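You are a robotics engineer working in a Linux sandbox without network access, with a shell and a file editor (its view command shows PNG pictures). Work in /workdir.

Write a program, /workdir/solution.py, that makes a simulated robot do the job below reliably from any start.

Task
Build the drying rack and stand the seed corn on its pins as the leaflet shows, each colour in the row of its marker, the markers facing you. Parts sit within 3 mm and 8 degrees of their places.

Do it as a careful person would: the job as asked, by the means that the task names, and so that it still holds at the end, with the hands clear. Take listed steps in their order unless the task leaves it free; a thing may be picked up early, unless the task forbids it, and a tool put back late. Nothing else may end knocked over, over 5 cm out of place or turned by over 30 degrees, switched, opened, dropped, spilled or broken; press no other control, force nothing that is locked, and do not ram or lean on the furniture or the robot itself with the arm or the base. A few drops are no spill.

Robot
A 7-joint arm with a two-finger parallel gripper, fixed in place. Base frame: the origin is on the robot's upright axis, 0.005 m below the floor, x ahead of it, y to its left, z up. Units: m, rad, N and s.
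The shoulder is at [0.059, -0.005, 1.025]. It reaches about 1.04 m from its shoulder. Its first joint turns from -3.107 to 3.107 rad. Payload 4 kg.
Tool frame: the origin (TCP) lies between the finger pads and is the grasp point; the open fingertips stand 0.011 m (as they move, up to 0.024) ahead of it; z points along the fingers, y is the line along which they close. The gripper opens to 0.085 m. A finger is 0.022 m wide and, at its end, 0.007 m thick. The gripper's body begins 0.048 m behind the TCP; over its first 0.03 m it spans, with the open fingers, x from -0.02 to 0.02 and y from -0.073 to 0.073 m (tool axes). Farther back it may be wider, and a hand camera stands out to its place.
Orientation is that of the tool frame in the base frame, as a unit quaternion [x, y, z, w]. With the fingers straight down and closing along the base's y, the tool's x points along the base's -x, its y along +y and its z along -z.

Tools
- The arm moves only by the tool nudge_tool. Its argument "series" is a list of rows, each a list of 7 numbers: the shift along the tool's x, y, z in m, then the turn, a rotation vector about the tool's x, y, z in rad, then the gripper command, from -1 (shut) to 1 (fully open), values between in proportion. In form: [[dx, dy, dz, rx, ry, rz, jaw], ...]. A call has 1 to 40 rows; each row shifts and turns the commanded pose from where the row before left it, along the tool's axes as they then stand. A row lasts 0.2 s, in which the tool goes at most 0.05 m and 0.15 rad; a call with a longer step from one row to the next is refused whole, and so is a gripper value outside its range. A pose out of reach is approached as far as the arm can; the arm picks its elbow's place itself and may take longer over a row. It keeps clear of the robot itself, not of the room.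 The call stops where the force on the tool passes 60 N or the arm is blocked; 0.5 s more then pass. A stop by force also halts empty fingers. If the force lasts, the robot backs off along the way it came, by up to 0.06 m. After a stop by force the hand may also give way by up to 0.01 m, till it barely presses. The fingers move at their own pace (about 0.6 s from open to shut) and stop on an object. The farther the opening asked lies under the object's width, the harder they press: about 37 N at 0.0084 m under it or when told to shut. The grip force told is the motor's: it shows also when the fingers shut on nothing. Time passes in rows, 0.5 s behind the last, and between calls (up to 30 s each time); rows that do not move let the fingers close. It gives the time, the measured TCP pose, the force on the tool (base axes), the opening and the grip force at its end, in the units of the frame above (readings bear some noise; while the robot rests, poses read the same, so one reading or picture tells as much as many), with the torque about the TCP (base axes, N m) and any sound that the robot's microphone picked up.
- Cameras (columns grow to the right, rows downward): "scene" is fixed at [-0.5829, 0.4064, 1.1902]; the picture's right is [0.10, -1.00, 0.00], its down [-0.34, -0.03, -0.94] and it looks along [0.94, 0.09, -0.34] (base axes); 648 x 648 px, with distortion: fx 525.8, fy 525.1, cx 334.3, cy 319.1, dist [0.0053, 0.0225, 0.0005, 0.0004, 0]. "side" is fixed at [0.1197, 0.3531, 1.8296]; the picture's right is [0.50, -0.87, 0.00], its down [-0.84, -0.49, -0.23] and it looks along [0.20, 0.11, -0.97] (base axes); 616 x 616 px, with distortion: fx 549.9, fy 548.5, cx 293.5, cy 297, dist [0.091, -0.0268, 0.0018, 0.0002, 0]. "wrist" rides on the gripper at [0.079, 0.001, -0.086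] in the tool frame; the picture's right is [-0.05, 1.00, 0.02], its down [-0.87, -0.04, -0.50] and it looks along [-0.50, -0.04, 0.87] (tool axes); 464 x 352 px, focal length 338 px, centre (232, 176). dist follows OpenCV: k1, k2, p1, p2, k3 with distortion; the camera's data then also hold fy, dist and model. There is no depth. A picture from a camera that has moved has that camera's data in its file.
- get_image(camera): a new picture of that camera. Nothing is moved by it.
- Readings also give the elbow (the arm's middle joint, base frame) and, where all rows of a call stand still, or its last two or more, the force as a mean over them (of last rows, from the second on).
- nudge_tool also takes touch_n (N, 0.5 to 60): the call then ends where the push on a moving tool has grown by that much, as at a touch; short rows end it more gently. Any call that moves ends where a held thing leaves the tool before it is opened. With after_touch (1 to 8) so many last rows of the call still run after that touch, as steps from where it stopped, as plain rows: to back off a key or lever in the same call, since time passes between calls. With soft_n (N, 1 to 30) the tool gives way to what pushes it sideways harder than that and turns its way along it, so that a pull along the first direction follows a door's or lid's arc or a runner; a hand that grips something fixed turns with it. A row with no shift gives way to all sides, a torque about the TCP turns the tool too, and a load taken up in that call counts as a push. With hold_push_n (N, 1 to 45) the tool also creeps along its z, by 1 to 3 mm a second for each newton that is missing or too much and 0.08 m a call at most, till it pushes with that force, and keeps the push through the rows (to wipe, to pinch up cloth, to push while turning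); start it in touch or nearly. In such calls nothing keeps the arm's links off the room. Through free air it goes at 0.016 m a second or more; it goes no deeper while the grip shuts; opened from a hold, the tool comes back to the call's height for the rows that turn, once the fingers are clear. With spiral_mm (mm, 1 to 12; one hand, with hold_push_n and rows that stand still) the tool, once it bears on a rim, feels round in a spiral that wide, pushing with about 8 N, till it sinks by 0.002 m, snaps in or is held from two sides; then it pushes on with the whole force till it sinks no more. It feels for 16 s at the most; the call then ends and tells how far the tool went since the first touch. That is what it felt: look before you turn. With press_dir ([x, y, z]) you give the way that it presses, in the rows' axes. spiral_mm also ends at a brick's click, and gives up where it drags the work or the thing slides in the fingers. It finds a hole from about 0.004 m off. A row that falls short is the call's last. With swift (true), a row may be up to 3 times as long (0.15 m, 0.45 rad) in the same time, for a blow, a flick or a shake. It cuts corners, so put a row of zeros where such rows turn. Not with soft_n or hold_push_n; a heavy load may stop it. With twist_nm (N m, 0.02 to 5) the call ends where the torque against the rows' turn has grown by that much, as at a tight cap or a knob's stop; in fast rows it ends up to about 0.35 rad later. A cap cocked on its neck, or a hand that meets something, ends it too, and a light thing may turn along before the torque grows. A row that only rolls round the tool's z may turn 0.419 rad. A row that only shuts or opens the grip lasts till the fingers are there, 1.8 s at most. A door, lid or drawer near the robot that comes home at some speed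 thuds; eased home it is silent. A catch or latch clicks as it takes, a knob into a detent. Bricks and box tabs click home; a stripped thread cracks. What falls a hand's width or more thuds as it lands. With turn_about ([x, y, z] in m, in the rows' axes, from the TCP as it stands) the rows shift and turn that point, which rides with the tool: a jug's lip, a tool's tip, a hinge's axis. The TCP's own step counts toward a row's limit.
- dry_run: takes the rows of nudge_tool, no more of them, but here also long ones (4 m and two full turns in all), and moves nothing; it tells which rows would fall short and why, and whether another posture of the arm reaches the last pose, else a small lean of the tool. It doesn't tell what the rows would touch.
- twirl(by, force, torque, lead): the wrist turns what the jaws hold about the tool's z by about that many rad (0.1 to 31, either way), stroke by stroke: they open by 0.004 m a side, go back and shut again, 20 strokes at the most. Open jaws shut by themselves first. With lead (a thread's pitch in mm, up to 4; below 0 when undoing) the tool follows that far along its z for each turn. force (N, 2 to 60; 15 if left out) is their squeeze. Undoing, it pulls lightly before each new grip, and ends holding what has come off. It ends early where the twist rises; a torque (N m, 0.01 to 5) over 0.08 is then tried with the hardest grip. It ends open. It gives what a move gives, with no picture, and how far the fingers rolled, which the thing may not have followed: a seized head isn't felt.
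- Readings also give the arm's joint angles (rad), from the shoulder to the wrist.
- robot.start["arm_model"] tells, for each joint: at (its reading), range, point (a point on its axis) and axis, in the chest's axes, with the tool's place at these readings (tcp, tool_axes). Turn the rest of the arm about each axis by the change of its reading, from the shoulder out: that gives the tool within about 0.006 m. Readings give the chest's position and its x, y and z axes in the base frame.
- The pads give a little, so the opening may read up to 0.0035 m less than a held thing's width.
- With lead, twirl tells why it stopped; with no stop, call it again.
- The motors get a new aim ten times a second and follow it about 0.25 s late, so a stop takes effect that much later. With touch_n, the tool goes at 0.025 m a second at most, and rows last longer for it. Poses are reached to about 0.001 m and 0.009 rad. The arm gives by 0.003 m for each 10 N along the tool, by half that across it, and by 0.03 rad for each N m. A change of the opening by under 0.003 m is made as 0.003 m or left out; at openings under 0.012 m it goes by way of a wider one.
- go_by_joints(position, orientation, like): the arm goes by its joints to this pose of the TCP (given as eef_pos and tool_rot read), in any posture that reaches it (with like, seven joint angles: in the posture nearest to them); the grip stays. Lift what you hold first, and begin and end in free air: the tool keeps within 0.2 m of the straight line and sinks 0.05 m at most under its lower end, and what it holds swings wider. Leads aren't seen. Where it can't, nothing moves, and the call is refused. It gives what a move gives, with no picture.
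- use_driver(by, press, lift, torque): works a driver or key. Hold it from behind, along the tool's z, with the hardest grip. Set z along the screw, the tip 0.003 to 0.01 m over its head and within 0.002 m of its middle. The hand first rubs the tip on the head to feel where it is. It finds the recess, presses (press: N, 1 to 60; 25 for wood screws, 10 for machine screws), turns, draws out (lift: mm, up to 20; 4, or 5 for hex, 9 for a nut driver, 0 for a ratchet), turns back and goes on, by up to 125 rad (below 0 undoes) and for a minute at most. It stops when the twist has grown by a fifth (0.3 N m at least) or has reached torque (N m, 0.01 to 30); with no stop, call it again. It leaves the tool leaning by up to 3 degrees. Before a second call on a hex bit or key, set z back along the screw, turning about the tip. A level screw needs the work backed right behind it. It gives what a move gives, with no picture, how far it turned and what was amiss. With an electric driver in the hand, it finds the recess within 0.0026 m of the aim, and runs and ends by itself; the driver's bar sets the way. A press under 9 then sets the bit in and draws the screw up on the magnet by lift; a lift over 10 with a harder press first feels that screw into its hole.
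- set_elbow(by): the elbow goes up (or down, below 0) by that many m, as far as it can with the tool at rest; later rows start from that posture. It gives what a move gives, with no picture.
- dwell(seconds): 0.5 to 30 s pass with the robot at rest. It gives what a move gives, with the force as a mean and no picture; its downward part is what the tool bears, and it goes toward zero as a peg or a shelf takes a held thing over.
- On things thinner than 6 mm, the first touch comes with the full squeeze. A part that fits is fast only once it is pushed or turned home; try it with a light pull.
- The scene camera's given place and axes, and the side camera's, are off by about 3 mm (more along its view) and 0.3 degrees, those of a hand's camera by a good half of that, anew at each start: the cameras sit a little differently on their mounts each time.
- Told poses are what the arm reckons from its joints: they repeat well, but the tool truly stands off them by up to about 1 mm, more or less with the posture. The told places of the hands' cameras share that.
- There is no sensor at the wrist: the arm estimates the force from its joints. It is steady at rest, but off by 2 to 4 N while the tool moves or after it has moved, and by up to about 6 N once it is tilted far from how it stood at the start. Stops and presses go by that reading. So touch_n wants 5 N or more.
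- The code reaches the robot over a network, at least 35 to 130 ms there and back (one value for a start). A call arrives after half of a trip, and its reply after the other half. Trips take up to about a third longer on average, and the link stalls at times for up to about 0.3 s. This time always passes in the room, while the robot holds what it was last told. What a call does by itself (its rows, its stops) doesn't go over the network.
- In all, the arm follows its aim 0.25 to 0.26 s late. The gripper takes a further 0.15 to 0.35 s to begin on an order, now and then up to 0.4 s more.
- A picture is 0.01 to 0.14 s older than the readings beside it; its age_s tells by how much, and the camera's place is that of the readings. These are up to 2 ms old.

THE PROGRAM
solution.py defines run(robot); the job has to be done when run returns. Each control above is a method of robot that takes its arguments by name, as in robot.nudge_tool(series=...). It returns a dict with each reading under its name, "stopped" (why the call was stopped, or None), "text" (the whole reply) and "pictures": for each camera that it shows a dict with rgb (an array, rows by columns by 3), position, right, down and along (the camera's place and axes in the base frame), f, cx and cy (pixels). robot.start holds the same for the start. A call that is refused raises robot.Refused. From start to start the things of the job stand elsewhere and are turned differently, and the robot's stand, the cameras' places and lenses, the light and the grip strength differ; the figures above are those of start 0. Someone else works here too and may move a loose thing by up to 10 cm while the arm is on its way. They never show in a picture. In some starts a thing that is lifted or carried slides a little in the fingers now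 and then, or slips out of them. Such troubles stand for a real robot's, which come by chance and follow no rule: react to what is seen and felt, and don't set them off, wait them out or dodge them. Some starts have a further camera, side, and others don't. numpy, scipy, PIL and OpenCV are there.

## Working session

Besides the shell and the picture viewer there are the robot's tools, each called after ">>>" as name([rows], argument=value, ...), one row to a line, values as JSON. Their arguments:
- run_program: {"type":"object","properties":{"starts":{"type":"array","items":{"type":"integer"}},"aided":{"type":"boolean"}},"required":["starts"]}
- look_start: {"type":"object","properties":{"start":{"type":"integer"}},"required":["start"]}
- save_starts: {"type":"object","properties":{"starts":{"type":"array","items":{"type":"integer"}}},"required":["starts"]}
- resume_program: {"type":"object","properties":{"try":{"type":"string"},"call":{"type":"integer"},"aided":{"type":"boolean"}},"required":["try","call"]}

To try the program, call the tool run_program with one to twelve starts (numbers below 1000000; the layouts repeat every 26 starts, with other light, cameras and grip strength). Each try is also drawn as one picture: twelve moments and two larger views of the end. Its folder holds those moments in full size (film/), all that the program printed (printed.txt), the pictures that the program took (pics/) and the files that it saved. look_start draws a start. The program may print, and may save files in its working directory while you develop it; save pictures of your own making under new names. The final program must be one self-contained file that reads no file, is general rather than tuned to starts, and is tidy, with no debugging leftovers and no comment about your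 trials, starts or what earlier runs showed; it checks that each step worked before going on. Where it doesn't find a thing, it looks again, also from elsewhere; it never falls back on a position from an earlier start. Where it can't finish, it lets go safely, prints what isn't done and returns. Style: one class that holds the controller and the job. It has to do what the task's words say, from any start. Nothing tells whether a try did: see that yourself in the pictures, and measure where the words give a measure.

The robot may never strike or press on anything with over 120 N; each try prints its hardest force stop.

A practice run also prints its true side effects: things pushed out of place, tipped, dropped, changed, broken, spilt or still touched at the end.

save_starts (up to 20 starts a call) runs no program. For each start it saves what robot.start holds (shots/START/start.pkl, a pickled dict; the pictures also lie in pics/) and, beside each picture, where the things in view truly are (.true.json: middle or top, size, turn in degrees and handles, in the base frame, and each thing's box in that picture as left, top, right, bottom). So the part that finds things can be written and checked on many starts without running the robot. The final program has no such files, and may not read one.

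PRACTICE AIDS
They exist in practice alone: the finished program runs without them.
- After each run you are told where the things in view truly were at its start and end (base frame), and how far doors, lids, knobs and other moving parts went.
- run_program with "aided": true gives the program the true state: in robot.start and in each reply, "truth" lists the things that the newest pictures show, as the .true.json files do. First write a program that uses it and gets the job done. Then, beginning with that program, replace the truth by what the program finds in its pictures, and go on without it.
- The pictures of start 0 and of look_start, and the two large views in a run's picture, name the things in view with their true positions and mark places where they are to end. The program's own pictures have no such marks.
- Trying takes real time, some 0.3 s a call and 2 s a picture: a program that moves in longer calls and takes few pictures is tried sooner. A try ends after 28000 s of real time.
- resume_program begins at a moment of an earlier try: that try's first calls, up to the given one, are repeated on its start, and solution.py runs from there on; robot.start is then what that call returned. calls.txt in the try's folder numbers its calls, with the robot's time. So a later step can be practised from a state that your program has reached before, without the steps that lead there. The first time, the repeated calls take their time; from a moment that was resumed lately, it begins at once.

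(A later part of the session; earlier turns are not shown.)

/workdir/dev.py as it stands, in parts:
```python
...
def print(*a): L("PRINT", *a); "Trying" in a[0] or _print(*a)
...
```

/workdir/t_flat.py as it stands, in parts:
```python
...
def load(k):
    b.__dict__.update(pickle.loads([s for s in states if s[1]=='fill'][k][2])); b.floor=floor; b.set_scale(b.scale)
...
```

```bash
cd /workdir && cat src/70_job.py; cat dev.py
```

```text
    # ------------------------------------------------------------------ handling

    def pick(self, plan):
        """Takes a part and lifts it, after a last look from right above it."""
        part, grasp = plan.part, plan.grasp
        tool, skin = part.pose @ grasp.hold, self.skin(part)
        tips, out = carry(tool, finger_tip(grasp.width) * Z), way_out(tool)
        depth = ((skin[norm(np.cross(skin - tips, out)) < 0.05] - tips) @ out).max() + 0.012
        opening = grasp.width + FINGER_PLAY + np.clip(plan.gap - 2 * MM, 0, 0.01)
        self.travel(shifted(tool, max(depth, 0.04) * out), opening)
        self.confirm(part)
        tool = part.pose @ grasp.hold
        self.move(shifted(tool, (depth - 6 * MM) * out), 0.01)
        self.move(tool, 4 * MM, touch_n=9)
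        if (self.tool - tool)[:3, 3] @ out < 5 * MM:
            self.grip(0)
            if abs(self.opening - grasp.width) < 0.2 * grasp.width + 2 * MM:
                self.held, self.hold = part, self.centred(inverse(part.pose) @ self.tool, grasp.hold)
                part.width, part.origin = self.opening, part.pose
                if part.seat:
                    part.seat.part = part.seat = None
                self.rise(0.025, 5 * MM)
                self.rise(0.045)
                self.check_hold()
                return
            self.grip(opening)
        self.failed_grasps.append(grasp.pads)
        self.move(shifted(self.tool, (depth + 0.02) * out), 0.02)
        raise RuntimeError(f"the fingers did not get hold of the {self.name(part)}")

    def confirm(self, part):
        """A last look at a part. One that is in doubt again after it was found unmoved counts as there."""
        before = part.pose
        if self.refit(part, [self.look()], 1.5, level=True) < 0.8 * LIKELY:
            part.pose, part.doubted = before, not part.doubted
            if part.doubted:
                self.rise(0.05)
                self.unsure.append(self.middle(part))
                raise RuntimeError(f"the {self.name(part)} is no longer where it was")

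    @staticmethod
    def centred(hold, planned):
        """A hold after the fingers have drawn the part to their middle and squared it."""
        off = inverse(planned) @ hold
        return planned @ pose(off[:3, 3] * (1, 0, 1), turn(turn_of(off) * Y))

    def see_hold(self, view, trust=0.2):
        """Checks how the part sits between the fingers: about as before, slid down, or else far from that.
        One view tells little about depth, so a change has to fit it better by the given trust. An ear
        shows too vague an outline from there, and is left to the touch."""
        part, before = self.held, self.held.pose
        if part.kind == "ear":
            return
        contact, axes = carry(self.tool, (finger_tip(self.opening) - GRIP_DEPTH) * Z), level_axes(self.tool)

        def fitted(slide, shift, tilt, firm, doubt):
            part.pose = shifted(before, -slide * Z)
            return self.fit([part], [view], shift, (0.7, tilt, 0.3), axes, contact, firm) - doubt * trust, part.pose

        slid = [fitted(slide, (0.5, 0.4, 6), 1, 1, 0.6) for slide in (0, 0.014, 0.028)[:3 if part.kind == "side" else 1]]
        fits = [(LIKELY, before), fitted(0, (1, 0.4, 3), 2, 6, 0), fitted(0, (5, 0.4, 6), 8, 1, 1)]
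        fits += [(support, place) for support, place in slid if place[2, 3] < before[2, 3] - 2 * MM]
        part.pose = max(fits, key=lambda fit: fit[0])[1]
        self.hold = inverse(part.pose) @ self.tool

    def lower(self, goal, depth, beyond=12 * MM):
        """Lowers the held part to a pose, feeling its way over the last stretch. Gives how far above it stopped."""
        for height in (0.02, 0.012):
            self.move(shifted(goal @ self.hold, (depth + height) * Z), 0.01)
        return self.press(goal, beyond)

    def press(self, goal, beyond=12 * MM):
        tool = goal @ self.hold
        self.move(shifted(tool, -beyond * Z), 2 * MM, touch_n=8)
        self.check_hold()
        return self.tool[2, 3] - tool[2, 3]

    def hook_in(self, goal, depth):
        """Dips the low end of a side into its slot, brings it up to the slot's end and swings the
        other end down after it. Gives how far above its pose the side stopped."""
        corner = pose(-SIDE_HALF[0] * self.mm * X)

        def tool(along, height, tilt):
            return goal @ corner @ pose((along * MM, 0, height), tipped(0, -tilt)) @ inverse(corner) @ self.hold

        self.move(tool(4, depth + 0.02, 5), 0.01)
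        self.move(tool(4, depth + 0.012, 5), 0.01)
        if self.move(tool(4, 0.4 * depth, 5), 2 * MM, touch_n=8) or (self.held.pose @ corner - goal)[2, 3] < 0.6 * depth:
            self.move(tool(-1.2, 0.4 * depth, 5), 1.5 * MM, touch_n=12)
            self.follow([tool(-1.5 * (tilt > 0), 0.4 * depth, tilt) for tilt in (4, 3, 2, 1.3, 0.7, 0.2, 0)], touch_n=12)
            return self.press(goal)
        self.check_hold()
        return (self.held.pose - goal)[2, 3]

    def work_in(self, goal, depth):
        """Lowers a wooden part into its joint; a rail that catches is eased to and fro. True if it went in."""
        if self.held.kind == "side":
            return -10 * MM < self.hook_in(goal, depth) < 6 * MM
        short = self.lower(goal, depth)
        for way in (X, -X):
            if short > 2.6 * MM:
                aside = goal @ pose(2.5 * MM * way)
                self.move(shifted(aside @ self.hold, (short + 0.5 * MM) * Z), 2 * MM)
                short = self.press(aside)
        return -10 * MM < short < 7.5 * MM

    def slip_on(self, goal, depth):
        """Lowers a part over its pin to just above the rail, so as not to jolt the rack. True if the pin went in."""
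        return self.lower(goal, depth, -1.5 * MM) < depth / 2

    def release(self):
        part, self.held, self.hold = self.held, None, None
        gap = self.clearance(self.tool, self.opening + FINGER_PLAY, part)
        self.grip(self.opening + FINGER_PLAY + np.clip(gap, 2 * MM, 0.01))
        self.rise(0.02, 5 * MM)
        self.rise(max(0.02, self.skin(part)[:, 2].max() + 0.045 - self.tool[2, 3]))

    def set_down(self, goal):
        self.travel(shifted(goal @ self.hold, 0.04 * Z))
        self.see_hold(self.look())
        self.lower(goal, 0.012)
        self.release()

    def let_go(self):
        """Sets down a part that is still in the hand: in the open, where it came from, or else right below."""
        if not self.held:
            return
        part, goals = self.held, [self.held.origin]
        if part.kind != "side":
            stands = [goal for goal in chain(*self.stands(part))
                      if self.clearance(goal @ self.hold, self.opening + 0.01, part) > 6 * MM]
            goals = sorted(stands, key=lambda goal: self.effort(goal @ self.hold))[:1] + goals
        for goal in goals:
            try:
                return self.set_down(goal)
            except RuntimeError as trouble:
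                print(f"While setting a part down: {trouble}.")
                if not self.held:
                    return
        self.move(shifted(self.tool, -(self.headroom(self.skin(part)) + 5 * MM) * Z), 4 * MM, touch_n=8)
        self.release()

    def seat_pose(self, seat):
        """Where a seat is: on the base, or on the rail that bears its pin."""
        place = self.base.pose @ seat.pose
        if seat.colour in COLOURS and seat.needs[0].part:
            rail = seat.needs[0].part.pose
            pins = carry(rail, np.array([(x, 0, RAIL_TOP) for x in PIN_X]) * self.mm)
            place[:2, 3] = pins[norm(pins - place[:3, 3]).argmin(), :2]
        return place

    def insert(self, seat, turned):
        """Brings the held part to its seat and lets go once it is home. False if it won't go in."""
        depth, on_pin = ENTRY_DEPTH[seat.kind] * self.mm, seat.colour in COLOURS
        hover = (depth + HOVER[seat.kind]) * Z
        retries = [(0.2, heading(2.4 * seat.tries))] if on_pin else [(0.05, 0 * Y), (0.2, Y), (0.2, -Y)]
        self.travel(shifted(self.seat_pose(seat) @ turned @ self.hold, hover))
        for trust, aside in [(0.2, 0 * Y)] + retries:
            view = self.look()
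            self.see_hold(view, trust)
            if not self.track_rack([view], 1.5):
                raise RuntimeError("the rack is no longer where it was")
            if on_pin:
                self.fit([seat.needs[0].part], [view], (0.7, 0.5, 0.1), 0.05, self.base.pose[:3, :3])
            goal = self.seat_pose(seat) @ pose(2 * MM * aside) @ turned
            if (self.slip_on if on_pin else self.work_in)(goal, depth):
                self.release()
                return True
            self.move(shifted(goal @ self.hold, hover), 6 * MM)
        return False

    def seat_turns(self, seat):
        """The poses in which a part sits rightly in a seat."""
        return [self.seat_pose(seat) @ pose(axes=turn(yaw * DEG * Z)) for yaw in range(0, 360, SYMMETRY[seat.kind])]

    def check_seat(self, seat, part, views):
        """Notes whether a part sits in a seat, as the views show it."""
        place = max(self.seat_turns(seat), key=lambda place: place[:3, 0] @ part.pose[:3, 0])
        if part.colour == "wood":
            seen = self.fit([part], views, (3, 1.5, 2), (0.3 if part.kind == "rail" else 1, 1, 0.5), place[:3, :3])
            off = self.core(part) - carry(place, self.shapes[part.kind].core)
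            sits = norm(off[:, :2]).max() < 2.5 * MM and abs(off[:, 2]).max() < 3.2 * MM
        else:
            seen, off = self.refit(part, views, 3), inverse(place) @ part.pose
            angle = norm(swing_to(off[:3, 2]) if part.kind == "ear" else turn_of(off))
            sits = norm(off[:2, 3]) < 4 * MM and abs(off[2, 3]) < 9 * MM and angle < 5 * DEG
        sits = sits and seen > 0.9 * SURE
        seat.part, part.seat = (part, seat) if sits else (None, None)
        return sits

    # ------------------------------------------------------------------ the job

    def recover(self, trouble):
        """Frees the hand after a step went wrong, and looks at the places that are in doubt."""
        print(f"Trying again: {trouble}.")
        self.let_go()
        while self.unsure:
            self.inspect(self.unsure.pop())

    def facing_error(self):
        """The turn that would make the base's long side face the robot."""
        return wrap(self.azimuth(self.middle(self.base)) - bearing(self.base.pose[:3, 1]), np.pi)

    def face_base(self):
        """Turns the base to face the robot, if it doesn't; what is in its way is set aside first."""
        for _ in range(10):
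            try:
                self.find_rack()
                angle = self.facing_error()
                if abs(angle) < FACING:
                    break
                ways = [angle] + [angle - np.sign(angle) * np.pi] * int(abs(angle) > 50 * DEG)
                _, path = min(map(self.plan_base_path, ways), key=lambda way: way[0])
                swept = [self.new_part("base", place) for place in path]
                in_way = [part for part in self.loose() if part.colour in COLOURS
                          and min(self.distance(base, self.skin(part)).min() for base in swept[4:]) < 8 * MM]
                if in_way:
                    self.set_aside(in_way[0], [self.skin(base) for base in swept])
                else:
                    self.drag_base(path)
            except RuntimeError as trouble:
                self.recover(trouble)
        if self.base.pose[:3, 1] @ (self.middle(self.base) - self.shoulder) < 0:
            self.base.pose = self.base.pose @ HALF_TURN

    def set_aside(self, part, keep_off=()):
        self.inspect(self.middle(part))
        if any(part is other for other in self.parts):
            plan = self.plan_aside(part, keep_off)
            if not plan:
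                raise RuntimeError(f"there is no way to set the {self.name(part)} aside")
            self.pick(plan)
            self.set_down(plan.goal)

    def drag_base(self, path):
        """Slides the base through poses by its rim, one finger in a slot, watching how it follows."""
        opening = (BASE_HALF[0] - SLOT_X + SLOT_HALF[0]) * self.mm - 7.2 * MM
        grip_at = (SLOT_X * self.mm + 3.6 * MM + opening / 2, 0, BASE_TOP * self.mm - 6 * MM + finger_tip(opening))
        holds = [end @ pose(grip_at, tool_axes(yaw)) @ pose(0.035 * X)
                 for end in (np.eye(4), HALF_TURN) for yaw in (np.pi / 2, -np.pi / 2)]

        def cost(hold):
            tools = [place @ hold for place in path]
            return sum(min(self.effort(tool), 5) + 5 * (self.clearance(tool, opening, self.base) < 4 * MM) for tool in tools)

        hold = min(holds, key=cost)
        self.travel(shifted(self.base.pose @ hold, 0.04 * Z), opening)
        if not self.track_rack([self.look()], 1.5):
            raise RuntimeError("the base is no longer where it was")
        for height in (0.02, 0.01):
            self.move(shifted(self.base.pose @ hold, height * Z), 0.01)
        self.move(self.base.pose @ hold, 2 * MM, touch_n=10)
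        if self.tool[2, 3] - (self.base.pose @ hold)[2, 3] < 3 * MM:
            self.grip(0)
            self.rise(3 * MM)
            for place in path + path[-1:]:
                goal = place @ inverse(self.base.pose) @ self.tool
                goal[2, 3] = self.tool[2, 3]
                if np.allclose(goal, self.tool, atol=2 * MM):
                    continue
                if self.clearance(goal, opening, self.base) < 2 * MM or not self.move(goal, 5 * MM, touch_n=20):
                    break
                self.base.pose = place
                if self.fit([self.base], [self.look()], (2, 2, 0.5), (0.01, 0.01, 3), pivot=self.tool[:3, 3]) < LIKELY:
                    break
            self.rise(-3 * MM)
            self.grip(opening)
            self.move(pose(self.tool[:3, 3], (self.base.pose @ hold)[:3, :3]))
        self.rise(0.02, 5 * MM)
        self.rise(0.05)

    def lay_out_seats(self, rows, steps):
        """Lists the places of all parts on the base, in the leaflet's order."""
        def seat(kind, colour, position, needs, yaw=0.0):
            self.seats.append(SimpleNamespace(kind=kind, colour=colour, needs=needs, part=None, tries=0,
                                              pose=pose(np.array(position) * self.mm, turn(yaw * Z))))
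            return self.seats[-1]

        sides = [seat("side", "wood", (x, 0, SLOT_FLOOR), [], np.pi / 2) for x in (SLOT_X, -SLOT_X)]
        levels = SLOT_FLOOR + np.array(STEP_TOPS) - NOTCH_DEPTH - LAP_DEPTH
        rails = [seat("rail", "wood", (0, y, z), sides) for y, z in zip(NOTCH_X, levels)]
        for kind, pins in (("marker", PIN_X[:1]), ("ear", PIN_X[1:])):
            for colour, x in product(steps, pins):
                row = rows.index(colour)
                seat(kind, colour, (x, NOTCH_X[row], levels[row] + RAIL_TOP), [rails[row]])

    def parts_for(self, seat):
        """The loose parts that suit a seat, the nearest first."""
        parts = [part for part in self.loose() if (part.kind, part.colour) == (seat.kind, seat.colour)]
        return sorted(parts, key=lambda part: norm((part.pose - self.seat_pose(seat))[:3, 3]))

    def strays(self, seat):
        """Those of them that lie or stand within the rack."""
        into, half = inverse(self.base.pose), np.multiply(BASE_HALF, self.mm)
        return [part for part in self.parts_for(seat) if (abs(carry(into, self.middle(part))[:2]) < half).all()]

    def found_seated(self, seat):
        """Takes a close look at a part that may sit in a seat already. True if it does."""
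        def at_seat():
            return [part for part in self.parts_for(seat) if norm((part.pose - self.seat_pose(seat))[:3, 3]) < 0.015]

        if not at_seat():
            return False
        views = self.inspect(self.middle(at_seat()[0]))
        return bool(at_seat()) and self.track_rack(views) and self.check_seat(seat, at_seat()[0], views)

    def plan_for(self, seat):
        """The best next move toward filling a seat: straight there, to a place for a better grip,
        or one that makes room."""
        goals = self.seat_turns(seat) if all(other.part for other in seat.needs) else []
        reverse = [goal @ HALF_TURN for goal in goals if seat.kind == "side"]
        stages = (lambda part: self.plan(part, goals),
                  lambda part: self.plan(part, reverse) or self.plan_aside(part),
                  lambda part: self.plan_room(part, goals),
                  lambda part: self.plan(part, goals, -4 * MM))
        for stage in stages:
            plans = [plan for plan in map(stage, self.strays(seat)[:1] or self.parts_for(seat)) if plan]
            if plans:
                return min(plans, key=lambda plan: plan.cost)
        seat.tries += 3
        self.failed_grasps.clear()
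        self.unsure += [self.middle(part) for part in self.parts_for(seat)]
        raise RuntimeError(f"no {self.name(seat)} is within reach")

    def fill(self, seat):
        """Makes one move toward filling a seat, and checks how it came out."""
        if not self.parts_for(seat):
            seat.tries += 2
            self.search(self.scan())
        if self.found_seated(seat):
            return
        plan, seen = self.plan_for(seat), None
        for _ in range(4):
            if plan.part is not seen:
                seen = plan.part
                self.inspect(self.middle(seen))
                plan = self.plan_for(seat)
        turned = inverse(self.seat_pose(seat)) @ plan.goal
        self.pick(plan)
        if norm(turned[:3, 3]) > MM:
            self.set_down(plan.goal)
        elif self.insert(seat, turned):
            seat.part, plan.part.seat, plan.part.pose = plan.part, seat, self.seat_pose(seat) @ turned
            self.check_rack()
        else:
            raise RuntimeError(f"the {self.name(seat)} did not go home")

    def open_seats(self):
        """The empty seats that are ready for their parts."""
        return [seat for seat in self.seats if not seat.part and seat.tries < MOST_TRIES
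                and all(other.part for other in seat.needs)]

    def check_rack(self):
        """Looks whether the parts still sit, those that bear others excepted."""
        views = self.find_rack()
        bearing_seats = [id(needed) for seat in self.seats if seat.part for needed in seat.needs]
        for seat in self.seats:
            if seat.part and id(seat) not in bearing_seats:
                self.check_seat(seat, seat.part, views)

    def build(self):
        """Fills the seats in their order; but a part that has strayed into the rack is dealt with first."""
        while self.open_seats():
            urgent = [seat for seat in self.seats if not seat.part and seat.tries < MOST_TRIES and self.strays(seat)]
            seat = (urgent or self.open_seats())[0]
            seat.tries += 1
            try:
                self.fill(seat)
            except RuntimeError as trouble:
                self.recover(trouble)
                self.check_rack()

    def run(self):
        try:
            self.find_base()
            self.survey()
            self.lay_out_seats(*self.read_leaflet())
            self.face_base()
            self.build()
        except (RuntimeError, self.robot.Refused) as trouble:
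            print(f"Giving up: {trouble}.")
            self.let_go()
        undone = [self.name(seat) for seat in self.seats if not seat.part]
        if not self.seats:
            print("Not done: the rack is not built.")
        elif undone:
            print("Not in place:", ", ".join(undone))
        elif abs(self.facing_error()) > 1.5 * FACING:
            print("Not done: the rack is built, but does not face the robot.")
        else:
            print("The rack is built and filled.")


def run(robot):
    RackBuilder(robot).run()
# ---- development wrapper (never part of the final file)
import pickle as _pk, copy as _cp, time as _tm, traceback as _tb, sys as _sys
np.set_printoptions(precision=2, suppress=True, linewidth=220)
_LOG = open("log.txt", "w", buffering=1)
def P(T):
    return "[%.1f %.1f %.1f | yaw %.2f tilt %.2f]" % (*(T[:3, 3] * 1e3), bearing(T[:3, 0]) / DEG, np.arccos(np.clip(T[2, 2], -1, 1)) / DEG)
class Spy:
    def __init__(s, r):
        s._r = r; s.start = dict(r.start); s.Refused = r.Refused; s.n = 0; s.truth = None; s.t = 0
        s.start.setdefault("arm_model", {'point': [[0.06, 0.0, -0.1284], [0.0587, -0.0052, 0.0], [0.117, -0.026, 0.2012], [0.1736, -0.0353, 0.4037], [0.3226, 0.0839, 0.3196], [0.3998, 0.142, 0.2762], [0.3999, 0.1424, 0.1087]], 'tcp': [0.4001, 0.1426, -0.0333]})
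    def __getattr__(s, name):
        def f(**k):
            try: o = getattr(s._r, name)(**k)
            except s.Refused as e: L("REFUSED", name, str(e)[:200]); raise
            s.n += 1; s.t = o.get("time", s.t)
            if name == "get_image": s.truth = o.get("truth")
            if "eef_pos" in o: s.last = o
            extra = [l for l in o["text"].split("\n") if l.split(":")[0] not in ("time", "eef_pos", "tool_rot", "ft_force", "torque", "gripper_width", "gripper_force", "joint angles", "elbow", "joints allow a turn about the tool's z of", "chest position", "chest axes", "taken", "every row is in reach")]
            extra = [l for l in extra if "mean" not in l and "force on the tool changed" not in l]
            if extra: L("   >>", name, {a: b for a, b in k.items() if a != "series"}, " / ".join(extra)[:260])
            return o
        return f
_print = print
def print(*a): L("PRINT", *a); "Trying" in a[0] or _print(*a)
def L(*a): _print("%d %.0fs" % (SPY.n, SPY.t), *a, file=_LOG)
class Dev(RackBuilder):
    def __init__(s, robot):
        s.meta = []; s.snaps = []; s.states = []
        super().__init__(robot)
    def make_view(s, picture, tool, opening):
        v = super().make_view(picture, tool, opening); v.id = len(s.meta)
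        s.meta.append(({k: x for k, x in picture.items() if k != "rgb"}, tool, opening, SPY.truth, SPY.n)); return v
    def true_of(s, part):
        T = [t for t in SPY.truth or [] if part.kind in t["name"]]
        if not T: return ""
        t = min(T, key=lambda t: norm(t["centre"] - s.middle(part))); d = (s.middle(part) - t["centre"]) * 1e3
        return "TRUE%s t%s" % ((d @ np.column_stack([heading(bearing(s.tool[:3, 0])), heading(bearing(s.tool[:3, 0]) + np.pi / 2), Z])).round(1), t["tilt"]) if norm(d) < 30 else ""
    def state(s):
        d = {k: v for k, v in s.__dict__.items() if k not in ("robot", "meta", "snaps", "floor", "states")}
        return _pk.dumps(d)
    def fit(s, group, views, *a, **k):
        who = [_sys._getframe(i).f_code.co_name for i in (1, 2)]
        who = [{"confirm": "pick", "locate": "inspect"}.get(w, w) for w in who]
        if "hunt" in who or "rate" in who: return super().fit(group, views, *a, **k)
        part = group[0]; st = s.state(); before = part.pose.copy(); m0 = s.middle(part); r = super().fit(group, views, *a, **k)
        s.snaps.append(dict(n=SPY.n, group=[i for g in group for i, p in enumerate(s.parts) if p is g], state=st, after=[p.pose for p in group], views=[v.id for v in views], a=a, k=k, fix=s.camera_fix, scale=s.scale, who=who, r=r))
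        if who[0] == "see_hold": s.rs.append("%.2f" % r)
        elif not {"inspect", "drag_base", "track_rack", "insert", "check_seat"} & set(who) or r < .6 or norm(s.middle(part) - m0) > .004:
            L("  f#%d" % (len(s.snaps) - 1), who[who[0] == "refit"], s.name(part), "v%d" % views[-1].id, "%.2f" % r, "d", ((s.middle(part) - m0) * 1e3).round(1), (turn_of(part.pose @ inverse(before)) / DEG).round(1), s.true_of(part))
        return r
    def refit(s, part, *a, **k):
        part.score = super().refit(part, *a, **k); return part.score
    def mark(s, name):
        s.states.append((SPY.n, name, s.state())); return "s#%d" % (len(s.states) - 1)
    def hunt(s, kind, colour, count, views, *a, **k):
        m = s.mark("hunt"); F = super().hunt(kind, colour, count, views, *a, **k)
        L("hunt", m, kind, colour, count, "v%d-%d" % (views[0].id, views[-1].id), ["%.2f%s" % (p.score, "" if p.pose[2, 2] > .9 else "L") for p in F], "MISSING" * (len(F) < count)); return F
    def calibrate(s, base, views):
        r = super().calibrate(base, views); L("cal %.2f %.3f" % (r, s.scale), P(base.pose), s.true_of(base)); return r
    def read_leaflet(s):
        r = super().read_leaflet(); L("leaflet", r, "v%d" % (len(s.meta) - 1)); return r
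    def unwind(s):
        L("UNWIND", s.joints, _sys._getframe(1).f_code.co_name); super().unwind()
    def fill(s, seat):
        L("=== FILL", [q is seat for q in s.seats].index(True), s.name(seat), "try", seat.tries, s.mark("fill")); s.dump(); super().fill(seat)
    def pick(s, plan):
        t = plan.part.pose @ plan.grasp.hold; g = plan.goal @ plan.grasp.hold
        L("pick", s.mark("pick"), s.name(plan.part), P(plan.part.pose), "sure %.2f" % plan.part.score, "cost %.1f gap %.0f/%.0f lean %.0f/%.0f strain %.1f/%.1f" % (plan.cost, plan.gap * 1e3, 1e3 * s.clearance(g, plan.grasp.width + FINGER_PLAY, plan.part), np.arccos(-t[2, 2] * .999999) / DEG, np.arccos(-g[2, 2] * .999999) / DEG, s.strain(t), s.strain(g)), (plan.grasp.hold[:3, 3] * 1e3).round())
        super().pick(plan); L("  held w %.1f" % (s.opening * 1e3), SPY.last["gripper_force"])
    def see_hold(s, view, *a):
        s.rs = []; p = s.held; before = p.pose; t0 = s.true_of(p); super().see_hold(view, *a)
        L("  hold f#%d v%d" % (len(s.snaps) - len(s.rs), view.id), *s.rs, "foot", ((p.pose - before)[:3, 3] * 1e3 @ turn(bearing(s.tool[:3, 0]) * Z)).round(1), "rot %.1f" % (norm(turn_of(p.pose @ inverse(before))) / DEG), t0, "->", s.true_of(p))
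    def press(s, goal, *a, **k):
        r = super().press(goal, *a, **k); L("  lower short %.1f" % (r * 1e3), "xy", ((s.held.pose - goal)[:2, 3] * 1e3).round(1), "F", SPY.last["ft_force"], "JAM" * int(r > .0025)); return r
    def check_seat(s, seat, part, views):
        r = super().check_seat(seat, part, views); L("  seat", s.name(part), "ok" if r else "NOT SEATED", P(inverse(s.base.pose @ seat.pose) @ part.pose), "f#%d v%d %.2f" % (len(s.snaps) - 1, views[-1].id, s.snaps[-1]["r"])); return r
    def drag_base(s, path):
        L("drag", s.mark("drag"), len(path), P(s.base.pose), P(path[-1])); super().drag_base(path)
    def dump(s):
        _pk.dump((s.meta, s.snaps), open("rec.pkl", "wb"))
        if s.floor: s.floor.layers = {}
        _pk.dump((s.states, s.floor), open("states.pkl", "wb"))
def run(robot):
    global SPY
    SPY = Spy(robot); b = Dev(SPY); t0 = _tm.time(); c0 = _tm.process_time()
    try: main(b)
    except Exception: L(_tb.format_exc()); print(_tb.format_exc()[-500:])
    finally: b.dump(); L("real %.0f cpu %.0f" % (_tm.time() - t0, _tm.process_time() - c0))
def main(b): b.run()
```

```bash
cd /workdir; cat t_spin.py; for r in 017 018 019 020; do python3 t_spin.py $r; done
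```

```text
import pickle,sys,glob,numpy as np
np.set_printoptions(precision=1,suppress=True,linewidth=200)
for r in sorted(glob.glob('runs/%s*'%sys.argv[1])):
    meta,snaps=pickle.load(open(r+'/rec.pkl','rb'))
    last={}
    for i,(p,tool,op,truth,n) in enumerate(meta):
        for t in truth or []:
            if 'marker' in t['name'] and t['centre'][2]>0.79 and t['tilt']<5:
                c=np.array(t['centre'])
                if np.linalg.norm(c-tool[:3,3])<.04 and op<.05: last.pop(t['name'],None); continue
                l=last.get(t['name'])
                if l and np.linalg.norm(c-l[1])<.01:
                    d=(t['yaw']-l[0]+90)%180-90
                    if abs(d)>1.5: print(r[-11:],t['name'][:6],'v%d->v%d'%(l[2],i),'call %d->%d'%(l[3],n),'dyaw %.1f'%d,'dc',(c-l[1])*1e3,'tool-rel',(l[4]-c)*1e3,'op %.0f'%(l[5]*1e3))
                last[t['name']]=(t['yaw'],c,i,n,tool[:3,3],op)
018_start67 blue n v221->v222 call 788->797 dyaw -38.0 dc [0. 0. 0.] tool-rel [132.4 -17.  100. ] op 30
018_start67 blue n v238->v239 call 853->862 dyaw 12.0 dc [ 0. -1.  0.] tool-rel [187.9 -49.2  99.2] op 30
020_start59 red na v241->v242 call 865->874 dyaw 75.0 dc [-1.  1.  0.] tool-rel [  73.9 -102.3   78.4] op 30
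020_start64 yellow v356->v357 call 1496->1505 dyaw 12.0 dc [0. 0. 0.] tool-rel [ 43.3 -43.8  76.8] op 30
020_start71 red na v216->v217 call 833->842 dyaw 16.0 dc [0. 0. 0.] tool-rel [  -0.2 -197.9   50.9] op 29
```

```bash
cd /workdir && cat ds.py t_why.py stats.py ed.py; cat x_drop2.py; ls
```

```text
import pickle,glob,cv2,numpy as np,os
from core import *
from mont import mont
np.set_printoptions(precision=2,suppress=True,linewidth=200)
def load(run):
    S=pickle.load(open(run+'/shots.pkl','rb'))
    fs=sorted(glob.glob(run+'/pics/*_wrist.png'))[1:]
    assert len(fs)==len(S)
    for s,f in zip(S,fs): s[1]['rgb']=cv2.imread(f)[:,:,::-1].copy()
    return S
RUNS=sorted(glob.glob('runs/005_*'))
class Fake:
    def __init__(s): s.start=pickle.load(open('/workdir/shots/0/start.pkl','rb'))
    def get_image(s,camera): return s.start
def mkb(): return RackBuilder(Fake())
def kind_of(t): return [k for k in ("base", "side", "rail", "marker", "ear") if k in t["name"]][0]
def col_of(t): return ([c for c in COLOURS if t["name"].startswith(c)] + ["wood"])[0]
def true_part(b,t):
    kind=kind_of(t); R = turn(Z * (t["yaw"] + (90 if kind == "side" else 0)) * DEG)
    p=b.new_part(kind, pose(np.array(t["centre"]) - b.shapes[kind].middle[2] * Z, R), col_of(t)); p.tilt=t['tilt']; p.centre=np.array(t['centre']); return p
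def scene(r,cal=True):
    """builder, views (with .name), true parts"""
    S=load(r); b=mkb(); V=[]
    for n,p,o,t in S:
        v=b.make_view(p,pose(o['eef_pos'],Rotation.from_quat(o['tool_rot']).as_matrix()),o['gripper_width']); v.name=n; v.id=len(V); V.append(v)
    b.mount=inverse(V[0].tool)@V[0].told
    T=[]
    for s in S:
        for t in s[3]:
            if not any(u['name']==t['name'] and norm(np.subtract(u['centre'],t['centre']))<.015 for u in T): T.append(t)
    T.sort(key=lambda t:'base' not in t['name'])
    b.set_scale(T[0]['size'][0]/.32); P=[true_part(b,t) for t in T]
    if cal: b.calibrate(P[0],[v for v in V if v.name in('cal','survey')])
    return b,V,P
def draw(b,v,parts,sc=2,col=(0,255,0),crop=None):
    im=cv2.resize(v.rgb,None,fx=sc,fy=sc,interpolation=cv2.INTER_CUBIC).clip(0,255).astype('u1')
    for p in parts:
        pts,_=b.outline(p,v,[])
        for u in (b.project(v,pts)+.5)*sc-.5: cv2.circle(im,tuple(np.clip(u,-9,9999).round().astype(int).tolist()),1 if sc>1.5 else 0,col,-1)
    if crop:
        c=(b.project(v,b.middle(parts[0]))*sc); im=cv2.getRectSubPix(im,(crop,crop),tuple(map(float,c)))
    return im
def rec(run):
    meta,snaps=pickle.load(open(run+'/rec.pkl','rb')); b=mkb()
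    fs=sorted(glob.glob(run+'/pics/*_wrist.png'),key=lambda f:int(os.path.basename(f).split('_')[0]))[-len(meta):]
    class Vs(dict):
        def __missing__(s,i):
            p,tool,op,truth,n=meta[i]; p=dict(p,rgb=cv2.imread(fs[i])[:,:,::-1]); v=b.make_view(p,tool,op); v.id=i; v.truth=truth; v.n=n; v.raw=p['rgb']; s[i]=v; return v
    V=Vs(); V.count=len(meta); b.mount=inverse(V[0].tool)@V[0].told
    if snaps: b.camera_fix=snaps[-1]['fix']; b.set_scale(snaps[-1]['scale'])
    return b,V,snaps
def setwhite(b,S):
    px=np.vstack([v.rgb[v.free>0][::17] for v in S]); m=px.min(1); lo,hi=np.percentile(m,(85,97)); b.white=np.median(px[(m>=lo)&(m<=hi)],0)
def at(b,s,after=True):
    """load the state of a fit snap; gives its group"""
    b.__dict__.update(pickle.loads(s['state'])); b.set_scale(b.scale); G=[b.parts[k] for k in s['group']]
    if after:
        for g,a in zip(G,s['after']): g.pose=a
    return G
def truth_of(b,v,p):
    T=[t for t in v.truth or [] if p.kind in t['name']]
    t=min(T,key=lambda t:norm(t['centre']-b.middle(p)),default=None)
    return t if t and norm(t['centre']-b.middle(p))<.03 else None
from ds import *
import time,sys,collections
for r in sys.argv[1:]:
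    states,floor=pickle.load(open('runs/%s/states.pkl'%r,'rb')); b=mkb()
    b.__dict__.update(pickle.loads([s for s in states if s[1]=='fill'][-1][2])); b.floor=floor; b.set_scale(b.scale); b.failed_grasps=[]
    seat=[s for s in b.seats if not s.part][0]; p=b.parts_for(seat)[0]
    G=collections.defaultdict(list)
    for g in b.grasps(p): G[round(g.width*1e3)].append(g)
    o=[]
    for w,gs in G.items():
        ok=[g for g in gs if b.effort(p.pose@g.hold)<9]; c=sorted(round(1e3*b.clearance(p.pose@g.hold,g.width+FINGER_PLAY,p)) for g in ok)
        o.append('w%d n%d reach%d clear%s'%(w,len(gs),len(ok),c[-3:]))
    F=b.free_places(p,b.nearest_rest(p)@p.pose[:3,:3])
    print(r,'dist %.2f'%norm((b.middle(p)-b.shoulder)[:2]),*o,'places',[len(f) for f in F],sep=' | ')
import sys,glob,re
for r in sorted(glob.glob('runs/%s_*'%sys.argv[1])):
    o=r[-7:]
    for l in open(r+'/log.txt'):
        if '=== FILL' in l:
            w=l.split(); o+=' |'+w[4]+w[w.index('try')-1][0]
        elif 'lower short' in l: o+=' %d'%round(float(l.split()[4]))
        elif 'DROP' in l: o+=' DROP'
        elif 'NOT SEATED' in l: o+=' NS'
        elif 'PRINT' in l: o+=' '+('slip' if 'slipped' in l else 'gone' if 'no longer' in l else 'reach' if 'reach' in l else '!')
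        elif 'real' in l: o+='  '+l.strip()
    print(o)
import glob
def sub(a,b):
    fs=[f for f in glob.glob('/workdir/src/*.py') if a in open(f).read()]
    assert len(fs)==1,(fs,a[:70]); s=open(fs[0]).read(); assert s.count(a)==1,(s.count(a),a[:70]); open(fs[0],'w').write(s.replace(a,b))
def meth(name,new):
    """replace a whole method/function (new may be '' or hold several)"""
    import re
    for f in glob.glob('/workdir/src/*.py'):
        s=open(f).read(); m=re.search(r'^( *)(@staticmethod\n *)?def %s\(.*\n((\1 .*)?\n)*'%name,s,re.M)
        if m:
            new=new.strip('\n'); open(f,'w').write(s[:m.start()]+(new+('\n\n' if m.group(1) else '\n\n\n') if new else '')+s[m.end():]); return
    assert 0,name
class Dropper(Dev):
    def travel(s, goal, opening=None):
        if s.held and _sys._getframe(1).f_code.co_name == "insert":
            k = [q is s.cur for q in s.seats].index(True)
            if k in s.drops:
                s.drops.remove(k)
                if s.held.kind == "rail":
                    s.rise(0.03); ax = s.held.pose[:3, 0]
                    G = [pose(s.tool[:3, 3], turn(w * 0.9 * ax) @ s.tool[:3, :3]) for w in (1, -1)]; s.move(min(G, key=s.strain)); R = [s.tool] * 3; n = 1
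                else:
                    R = s.route(goal); n = max(1, int(len(R) * s.rng.uniform(*WHERE)) - 2)
                steps = [inverse(a) @ b for a, b in zip([s.tool] + R, R)][:n + 2] + [np.eye(4)] * 2
                rows = [[float(v) for v in (*st[:3, 3], *turn_of(st), -1 if i < n else min(1, (s.opening + .02) / .0425 - 1))] for i, st in enumerate(steps)]
                s.note(s.robot.nudge_tool(series=rows[:40])); s.follow([s.tool] * 2)
                L("DROP", k, s.name(s.held), n, len(R), P(s.held.pose)); s.check_hold()
        super().travel(goal, opening)
    def fill(s, seat):
        s.cur = seat; super().fill(seat)
        if SPY.t > 4000: raise SystemError("too long")
WHERE = (0.0, 0.6)
def main(b):
    b.__class__ = Dropper; b.rng = np.random.default_rng(int(abs(b.tool[:3, 3]).sum() * 1e6))
    b.drops = [b.rng.integers(0, 2), b.rng.integers(2, 5), b.rng.integers(5, 8), b.rng.integers(8, 17)]; L("drops", b.drops); b.run()
b2.py
b_hold.py
core.py
dev.py
ds.py
e.py
e1.py
e2.py
e3.py
e4.py
ed.py
exp.py
exp0.py
last.py
lib0.py
loose.py
mk.py
mk_hold.py
mont.py
o0
o1
pics
res.py
runs
seg.sh
shots
show.py
solution.py
src
src_015
start0
stats.py
t.py
t1.py
t2.py
t_cal.py
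t_col.py
t_fing.py
t_first.py
t_flat.py
t_geo.py
t_hold.py
t_hold2.py
t_leaf.py
t_lean.py
t_mem.py
t_off.py
t_plan.py
t_side.py
t_side2.py
t_spin.py
t_tilts.py
t_why.py
t_wood.py
t_z.py
tr.py
v
x_drop.py
x_drop2.py
x_hook.py
x_spin.py
```

```bash
cd /workdir && python3 stats.py 020 | cut -c1-420; grep -n "NOT SEATED" runs/020_start69/log.txt | cut -c1-200
```

```text
start59 |0s 0 |1s DROP slip |1s -1 |2r -1 |3r DROP slip |3r ! |3r ! |3r 0 |4r 6 6 6 NS |4r slip |4r 2 |4r 0 |5m 1 |5m 0 |5m 2 |6m 9 |7m DROP slip |7m 0 |7m 0 |7m 0 |7m 1 |8e 1 |9e 1 NS |5m reach |5m reach |5m reach |5m reach |10e 1 |11e 2 |12e 2 |13e 2 |14e 1 |15e 1 |16e DROP slip |16e reach |16e reach |16e reach |16e reach |16e reach !  1347 2408s real 2576 cpu 477
start62 |0s DROP slip |0s 1 |1s 1 NS |1s NS 0 |2r 0 |3r DROP slip |3r 3 1 |4r 0 |5m 3 |6m DROP slip |6m 1 |6m 1 |6m 1 |7m 2 |8e 1 |9e 2 |10e DROP slip |10e 5 |10e 2 |11e 2 |12e 2 |13e 2 |14e 0 |15e 1 |16e 1 !  870 1500s real 1668 cpu 203
start64 |0s 0 |1s DROP slip |1s 0 |2r 0 |3r 0 |4r DROP slip |4r 1 |3r 0 |4r 0 |3r 0 |4r 1 |3r 4 3 0 |4r 1 |3r 1 |4r 1 |3r 1 |4r 1 |3r 5 4 3 |4r 1 |3r 1 |4r 0 |3r 0 |4r 0 |3r 0 |4r 0 |3r 0 |4r 0 |3r 0 |4r 1 |3r 0 |4r 1 |3r 1 |4r 0 |3r 0 |4r 1 |3r 0 |4r 1 |3r 0 |4r 1 |3r 1 |4r 0 |3r 0 |4r 1 |3r 1 |6m DROP slip |6m 2 |7m 1 |11e 1 NS |6m NS 0 |12e 3 |13e 1 |14e 2 |15e 0 |16e 0 !  1720 2869s real 3020 cpu 290
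start65 |0s -2 |1s DROP slip |1s -1 |2r 0 |3r 1 |4r DROP slip |4r 0 |4r -2 |4r 0 |4r 0 |5m DROP slip |5m reach |5m reach |5m reach NS |4r |5m reach |6m 1 |7m 2 |8e 1 |9e 10 |10e 1 |11e 2 |12e 2 |13e slip |13e 2 |14e 2 |15e DROP slip |15e 2 |16e slip |16e 2 !  1089 1931s real 2112 cpu 375
start68 |0s DROP slip |0s 0 |1s 1 |1s -1 |2r DROP slip |2r 6 6 6 NS |2r NS 6 6 6 NS |2r NS 5 5 5 NS |2r NS 5 5 5 NS |2r NS 5 5 5 NS |2r NS 6 5 6 NS |2r NS 6 6 5 NS |2r NS 6 6 5 NS |2r NS 6 6 6 NS |2r NS 6 6 6 NS |2r NS 6 6 6 NS |2r NS 5 5 5 |3r 2 NS NS |2r NS 6 6 6 NS |2r NS 6 6 6 NS |2r NS 5 6 5 NS |2r NS 6 6 6 NS |2r NS 5 5 6 NS |2r NS 6 6 6 NS |2r NS 6 6 6 NS |3r |4r 6 6 6 NS |4r NS 6 6 6 NS |4r NS 6 6 6 NS |4r NS
start69 |0s DROP slip |0s 0 |1s slip |1s 0 |2r 0 |3r 0 |4r DROP slip |4r 1 |4r 0 |4r 0 |4r ! |4r ! |4r 0 |4r 1 |5m 1 |6m 2 |7m DROP slip |7m 2 |8e 1 |9e 2 |10e DROP slip |10e 1 |10e 2 |11e 2 NS |6m 0 |6m 2 |12e 2 |13e 1 |14e 1 |15e 2 |16e 2 !  1075 1831s real 1972 cpu 254
start70 |0s DROP slip |0s -2 |1s 0 |1s 0 |2r DROP slip |2r slip |2r 1 |3r 3 2 |4r reach |4r reach |4r reach |4r reach |4r reach |6m 1 |7m DROP slip |7m 0 |7m 0 |7m 2 |11e 2 |12e 2 |13e 1 |14e 2 |15e 2 |16e 2 !  775 1276s real 1418 cpu 177
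start71 |0s -1 |1s DROP slip |1s 0 |1s 1 NS |1s NS 3 NS |1s NS 1 |2r 0 |3r DROP slip |3r 0 |4r 10 |4r -1 |4r -1 |5m 2 |6m DROP slip |6m 1 |7m 2 |8e DROP slip |8e 0 |9e 1 |10e 0 |10e 1 |10e 2 |11e 1 |12e 1 |13e 1 NS |5m NS 1 |14e 1 |15e 2 |16e 0 |16e 1 !  1002 1788s real 1971 cpu 246
1156:855 1475s   seat yellow marker NOT SEATED [-1.3 0.4 8.5 | yaw -1.43 tilt 4.02] f#1029 v229 0.44
```

```bash
cd /workdir && sed -n 1135,1175p runs/020_start69/log.txt | cut -c1-210; cat > t.py <<'E'
import pickle,numpy as np
np.set_printoptions(precision=1,suppress=True,linewidth=200)
meta,snaps=pickle.load(open('runs/020_start69/rec.pkl','rb'))
for i in range(215,236):
    p,tool,op,truth,n=meta[i]
    for t in truth or []:
        if 'yellow' in t['name'] and 'marker' in t['name']: print(i,n,np.array(t['centre'])*1e3,t['yaw'],t['tilt'],'tool',(tool[:3,3]-t['centre'])*1e3)
E
python3 t.py
```

```text
824 1426s   f#1013 refit red ear v222 0.92 d [ 0.2 -0.7  1.3] [-0.2  0.4  0. ] TRUE[-1.  -0.6  1.2] t0
824 1426s   seat red ear ok [0.6 -0.8 1.3 | yaw -105.00 tilt 0.46] f#1013 v222 0.92
824 1426s === FILL 11 yellow ear try 1 s#59
832 1436s   f#1014 refit yellow ear v225 0.94 d [ 0.1 -0.6 -0.8] [-0.1 -0.2  0. ] TRUE[-0.7 -1.3 -0. ] t0
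832 1436s   f#1015 refit yellow ear v225 0.94 d [-0.   0.2 -0.2] [-0. -0.  0.] TRUE[-0.6 -1.1  0.6] t0
832 1436s   f#1016 refit yellow ear v223 0.94 d [ 0.1 -0.2 -1.1] [-0.1  0.  -0. ] TRUE[-1.  -0.6 -0.4] t0
832 1436s   f#1017 refit yellow ear v223 0.94 d [ 0.  -0.  -0.2] [-0. -0.  0.] TRUE[-1.  -0.6  0.6] t0
832 1436s   f#1018 refit blue ear v223 0.92 d [0.1 0.5 0.2] [-0.   0.3  0. ] TRUE[-0.9 -1.2  0. ] t0
832 1436s   f#1019 refit blue ear v223 0.92 d [0.1 0.1 0. ] [-0.  0. -0.] TRUE[-0.8 -1.2 -0.2] t0
832 1436s   f#1020 refit blue ear v223 0.92 d [ 0.  -0.2 -0.7] [-0.1  0.2  0. ] TRUE[-0.8 -0.4  0.3] t0
832 1436s   f#1021 refit blue ear v223 0.92 d [ 0.1  0.1 -0.1] [-0.  0.  0.] TRUE[-0.7 -0.3  0.7] t0
832 1436s   f#1022 refit blue ear v223 0.91 d [-0.1 -0.3 -0.2] [-0.3 -0.1  0. ] TRUE[-0.8 -0.5  0.6] t0
832 1436s   f#1023 refit blue ear v223 0.91 d [ 0.   0.1 -0. ] [-0. -0.  0.] TRUE[-0.7 -0.4  0.8] t0
832 1436s pick s#60 yellow ear [512.7 433.9 755.7 | yaw -23.87 tilt 0.00] sure 0.92 cost 0.0 gap 28/10 lean 0/0 strain 0.0/0.0 [ 0.  0. 55.]
836 1445s   f#1024 refit yellow ear v226 0.90 d [ 0.2 -0.   0. ] [ 0.  0. -0.] TRUE[ 0.3 -1.1  0.7] t0
841 1454s   held w 29.1 31.4
844 1459s   hold f#1025 v227 foot [0. 0. 0.] rot 0.0 TRUE[ 0.5 -1.3 -0.2] t0 -> TRUE[ 0.5 -1.3 -0.2] t0
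847 1465s   lower short 2.0 xy [0.4 0.3] F [-0.8, 1.0, 0.9] 
855 1475s   f#1028 refit red marker v228 0.91 d [-0.1  0.2 -0.9] [0.  0.1 0.7] TRUE[-0.2 -0.8  0.4] t0
855 1475s   seat red marker ok [-0.1 0.2 1.2 | yaw 0.64 tilt 0.95] f#1028 v229 0.91
855 1475s   f#1029 refit yellow marker v228 0.44 d [-1.1 -1.   5.4] [ 3.5 -1.3 -1.3] TRUE[-1.9 10.6 -3.6] t30
855 1475s   seat yellow marker NOT SEATED [-1.3 0.4 8.5 | yaw -1.43 tilt 4.02] f#1029 v229 0.44
855 1475s   f#1030 refit blue marker v228 0.88 d [-0.2 -0.2 -0.2] [-0.1 -0.   0.4] TRUE[-1.1 -0.1  0.1] t0
855 1475s   seat blue marker ok [-1.5 0.2 1.3 | yaw -0.40 tilt 0.93] f#1030 v229 0.88
855 1475s   f#1031 refit red ear v228 0.93 d [ 0.1  0.1 -0.3] [ 0.2 -0.1 -0. ] 
855 1475s   seat red ear ok [1.2 -0.1 0.2 | yaw 45.00 tilt 0.23] f#1031 v229 0.93
855 1475s   f#1032 refit red ear v228 0.94 d [ 0.1 -0.1 -0.1] [ 0.1  0.  -0. ] 
855 1475s   seat red ear ok [0.1 -0.4 0.7 | yaw -0.00 tilt 0.13] f#1032 v229 0.94
855 1475s   f#1033 refit red ear v229 0.93 d [ 0.2 -0.1 -0.2] [ 0.2 -0.2 -0. ] TRUE[-0.8 -0.7  0.9] t0
855 1475s   seat red ear ok [1.0 -0.6 1.1 | yaw -105.00 tilt 0.22] f#1033 v229 0.93
855 1475s   f#1034 refit yellow ear v228 0.87 d [-0.4  0.2  0.8] [-0.2 -0.3  0. ] TRUE[-0.5 -0.3  0.3] t0
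855 1475s   seat yellow ear ok [-0.3 -0.2 0.8 | yaw 60.00 tilt 0.37] f#1034 v229 0.87
855 1475s === FILL 6 yellow marker try 2 s#61
862 1482s   f#1035 refit yellow marker v230 0.50 d [0.5 0.2 5.4] [-1.3 -1.5 -0.8] TRUE[ 0.3 10.4  1.8] t30
868 1491s   f#1036 refit yellow marker v230 0.33 d [2.5 2.2 0.8] [-3.2  0.8 14.2] 
868 1491s   f#1037 refit yellow marker v234 0.24 d [-2.   3.7 -2.1] [-0.6  0.2 -2.9] 
868 1491s   f#1038 refit yellow marker v230 0.32 d [4.4 5.5 5.3] [-0.9  0.5 -0.5] 
868 1491s   f#1039 refit yellow marker v233 0.35 d [2.4 1.2 5.4] [ 1.6 -0.6  4.3] 
868 1491s   f#1040 refit yellow marker v230 0.25 d [1.6 0.8 5.9] [-0.7  0.5  2. ] 
868 1491s   f#1041 refit yellow marker v231 0.00 d [-0.3  7.1  2.9] [ 1.4 -0.6 -2.7] 
868 1491s   f#1042 refit yellow marker v230 0.53 d [-2.4  1.  -1.6] [ 1.1 -0.4 -1.1] 
215 787 [187. 523. 842.] 157.0 0 tool [-177.5   75.6  -13.2]
216 796 [187. 523. 842.] 157.0 0 tool [-213.9   39.8  126.1]
217 798 [187. 523. 842.] 157.0 0 tool [-92.9  45.9 126.2]
218 801 [187. 523. 842.] 157.0 0 tool [-151.7   23.3  120.9]
219 805 [187. 523. 842.] 157.0 0 tool [-161.9   82.2  -18.8]
220 813 [187. 523. 842.] 157.0 0 tool [196.8 -26.9  93.1]
221 822 [187. 523. 842.] 157.0 0 tool [ 134.3 -105.   230.1]
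222 824 [187. 523. 842.] 157.0 0 tool [  4.9 -48.9 232.1]
223 827 [187. 523. 842.] 157.0 0 tool [254.6 -78.7 154.1]
224 829 [187. 523. 842.] 157.0 0 tool [ 339.8 -165.8  155.2]
225 832 [187. 523. 842.] 157.0 0 tool [ 282.7 -135.7  149.2]
226 836 [187. 523. 842.] 157.0 0 tool [325.6 -88.9  37.7]
227 844 [187. 523. 842.] 157.0 0 tool [ 56.4 -22.6  74.7]
228 853 [197. 518. 853.] 73.0 30 tool [123.9 -99.7 219.5]
229 855 [197. 518. 853.] 73.0 30 tool [ -5.1 -43.5 219.4]
230 858 [197. 518. 853.] 73.0 30 tool [-74.9 -26.8 192.8]
231 860 [197. 518. 853.] 73.0 30 tool [ 42.1 -54.9 193.2]
232 862 [197. 518. 853.] 73.0 30 tool [  2.2  37.  195.1]
233 864 [197. 518. 853.] 73.0 30 tool [  71.7 -102.1  211.1]
234 866 [197. 518. 853.] 73.0 30 tool [  2.9  36.2 211.8]
235 868 [197. 518. 853.] 73.0 30 tool [-123.4  -54.6  212.6]
```

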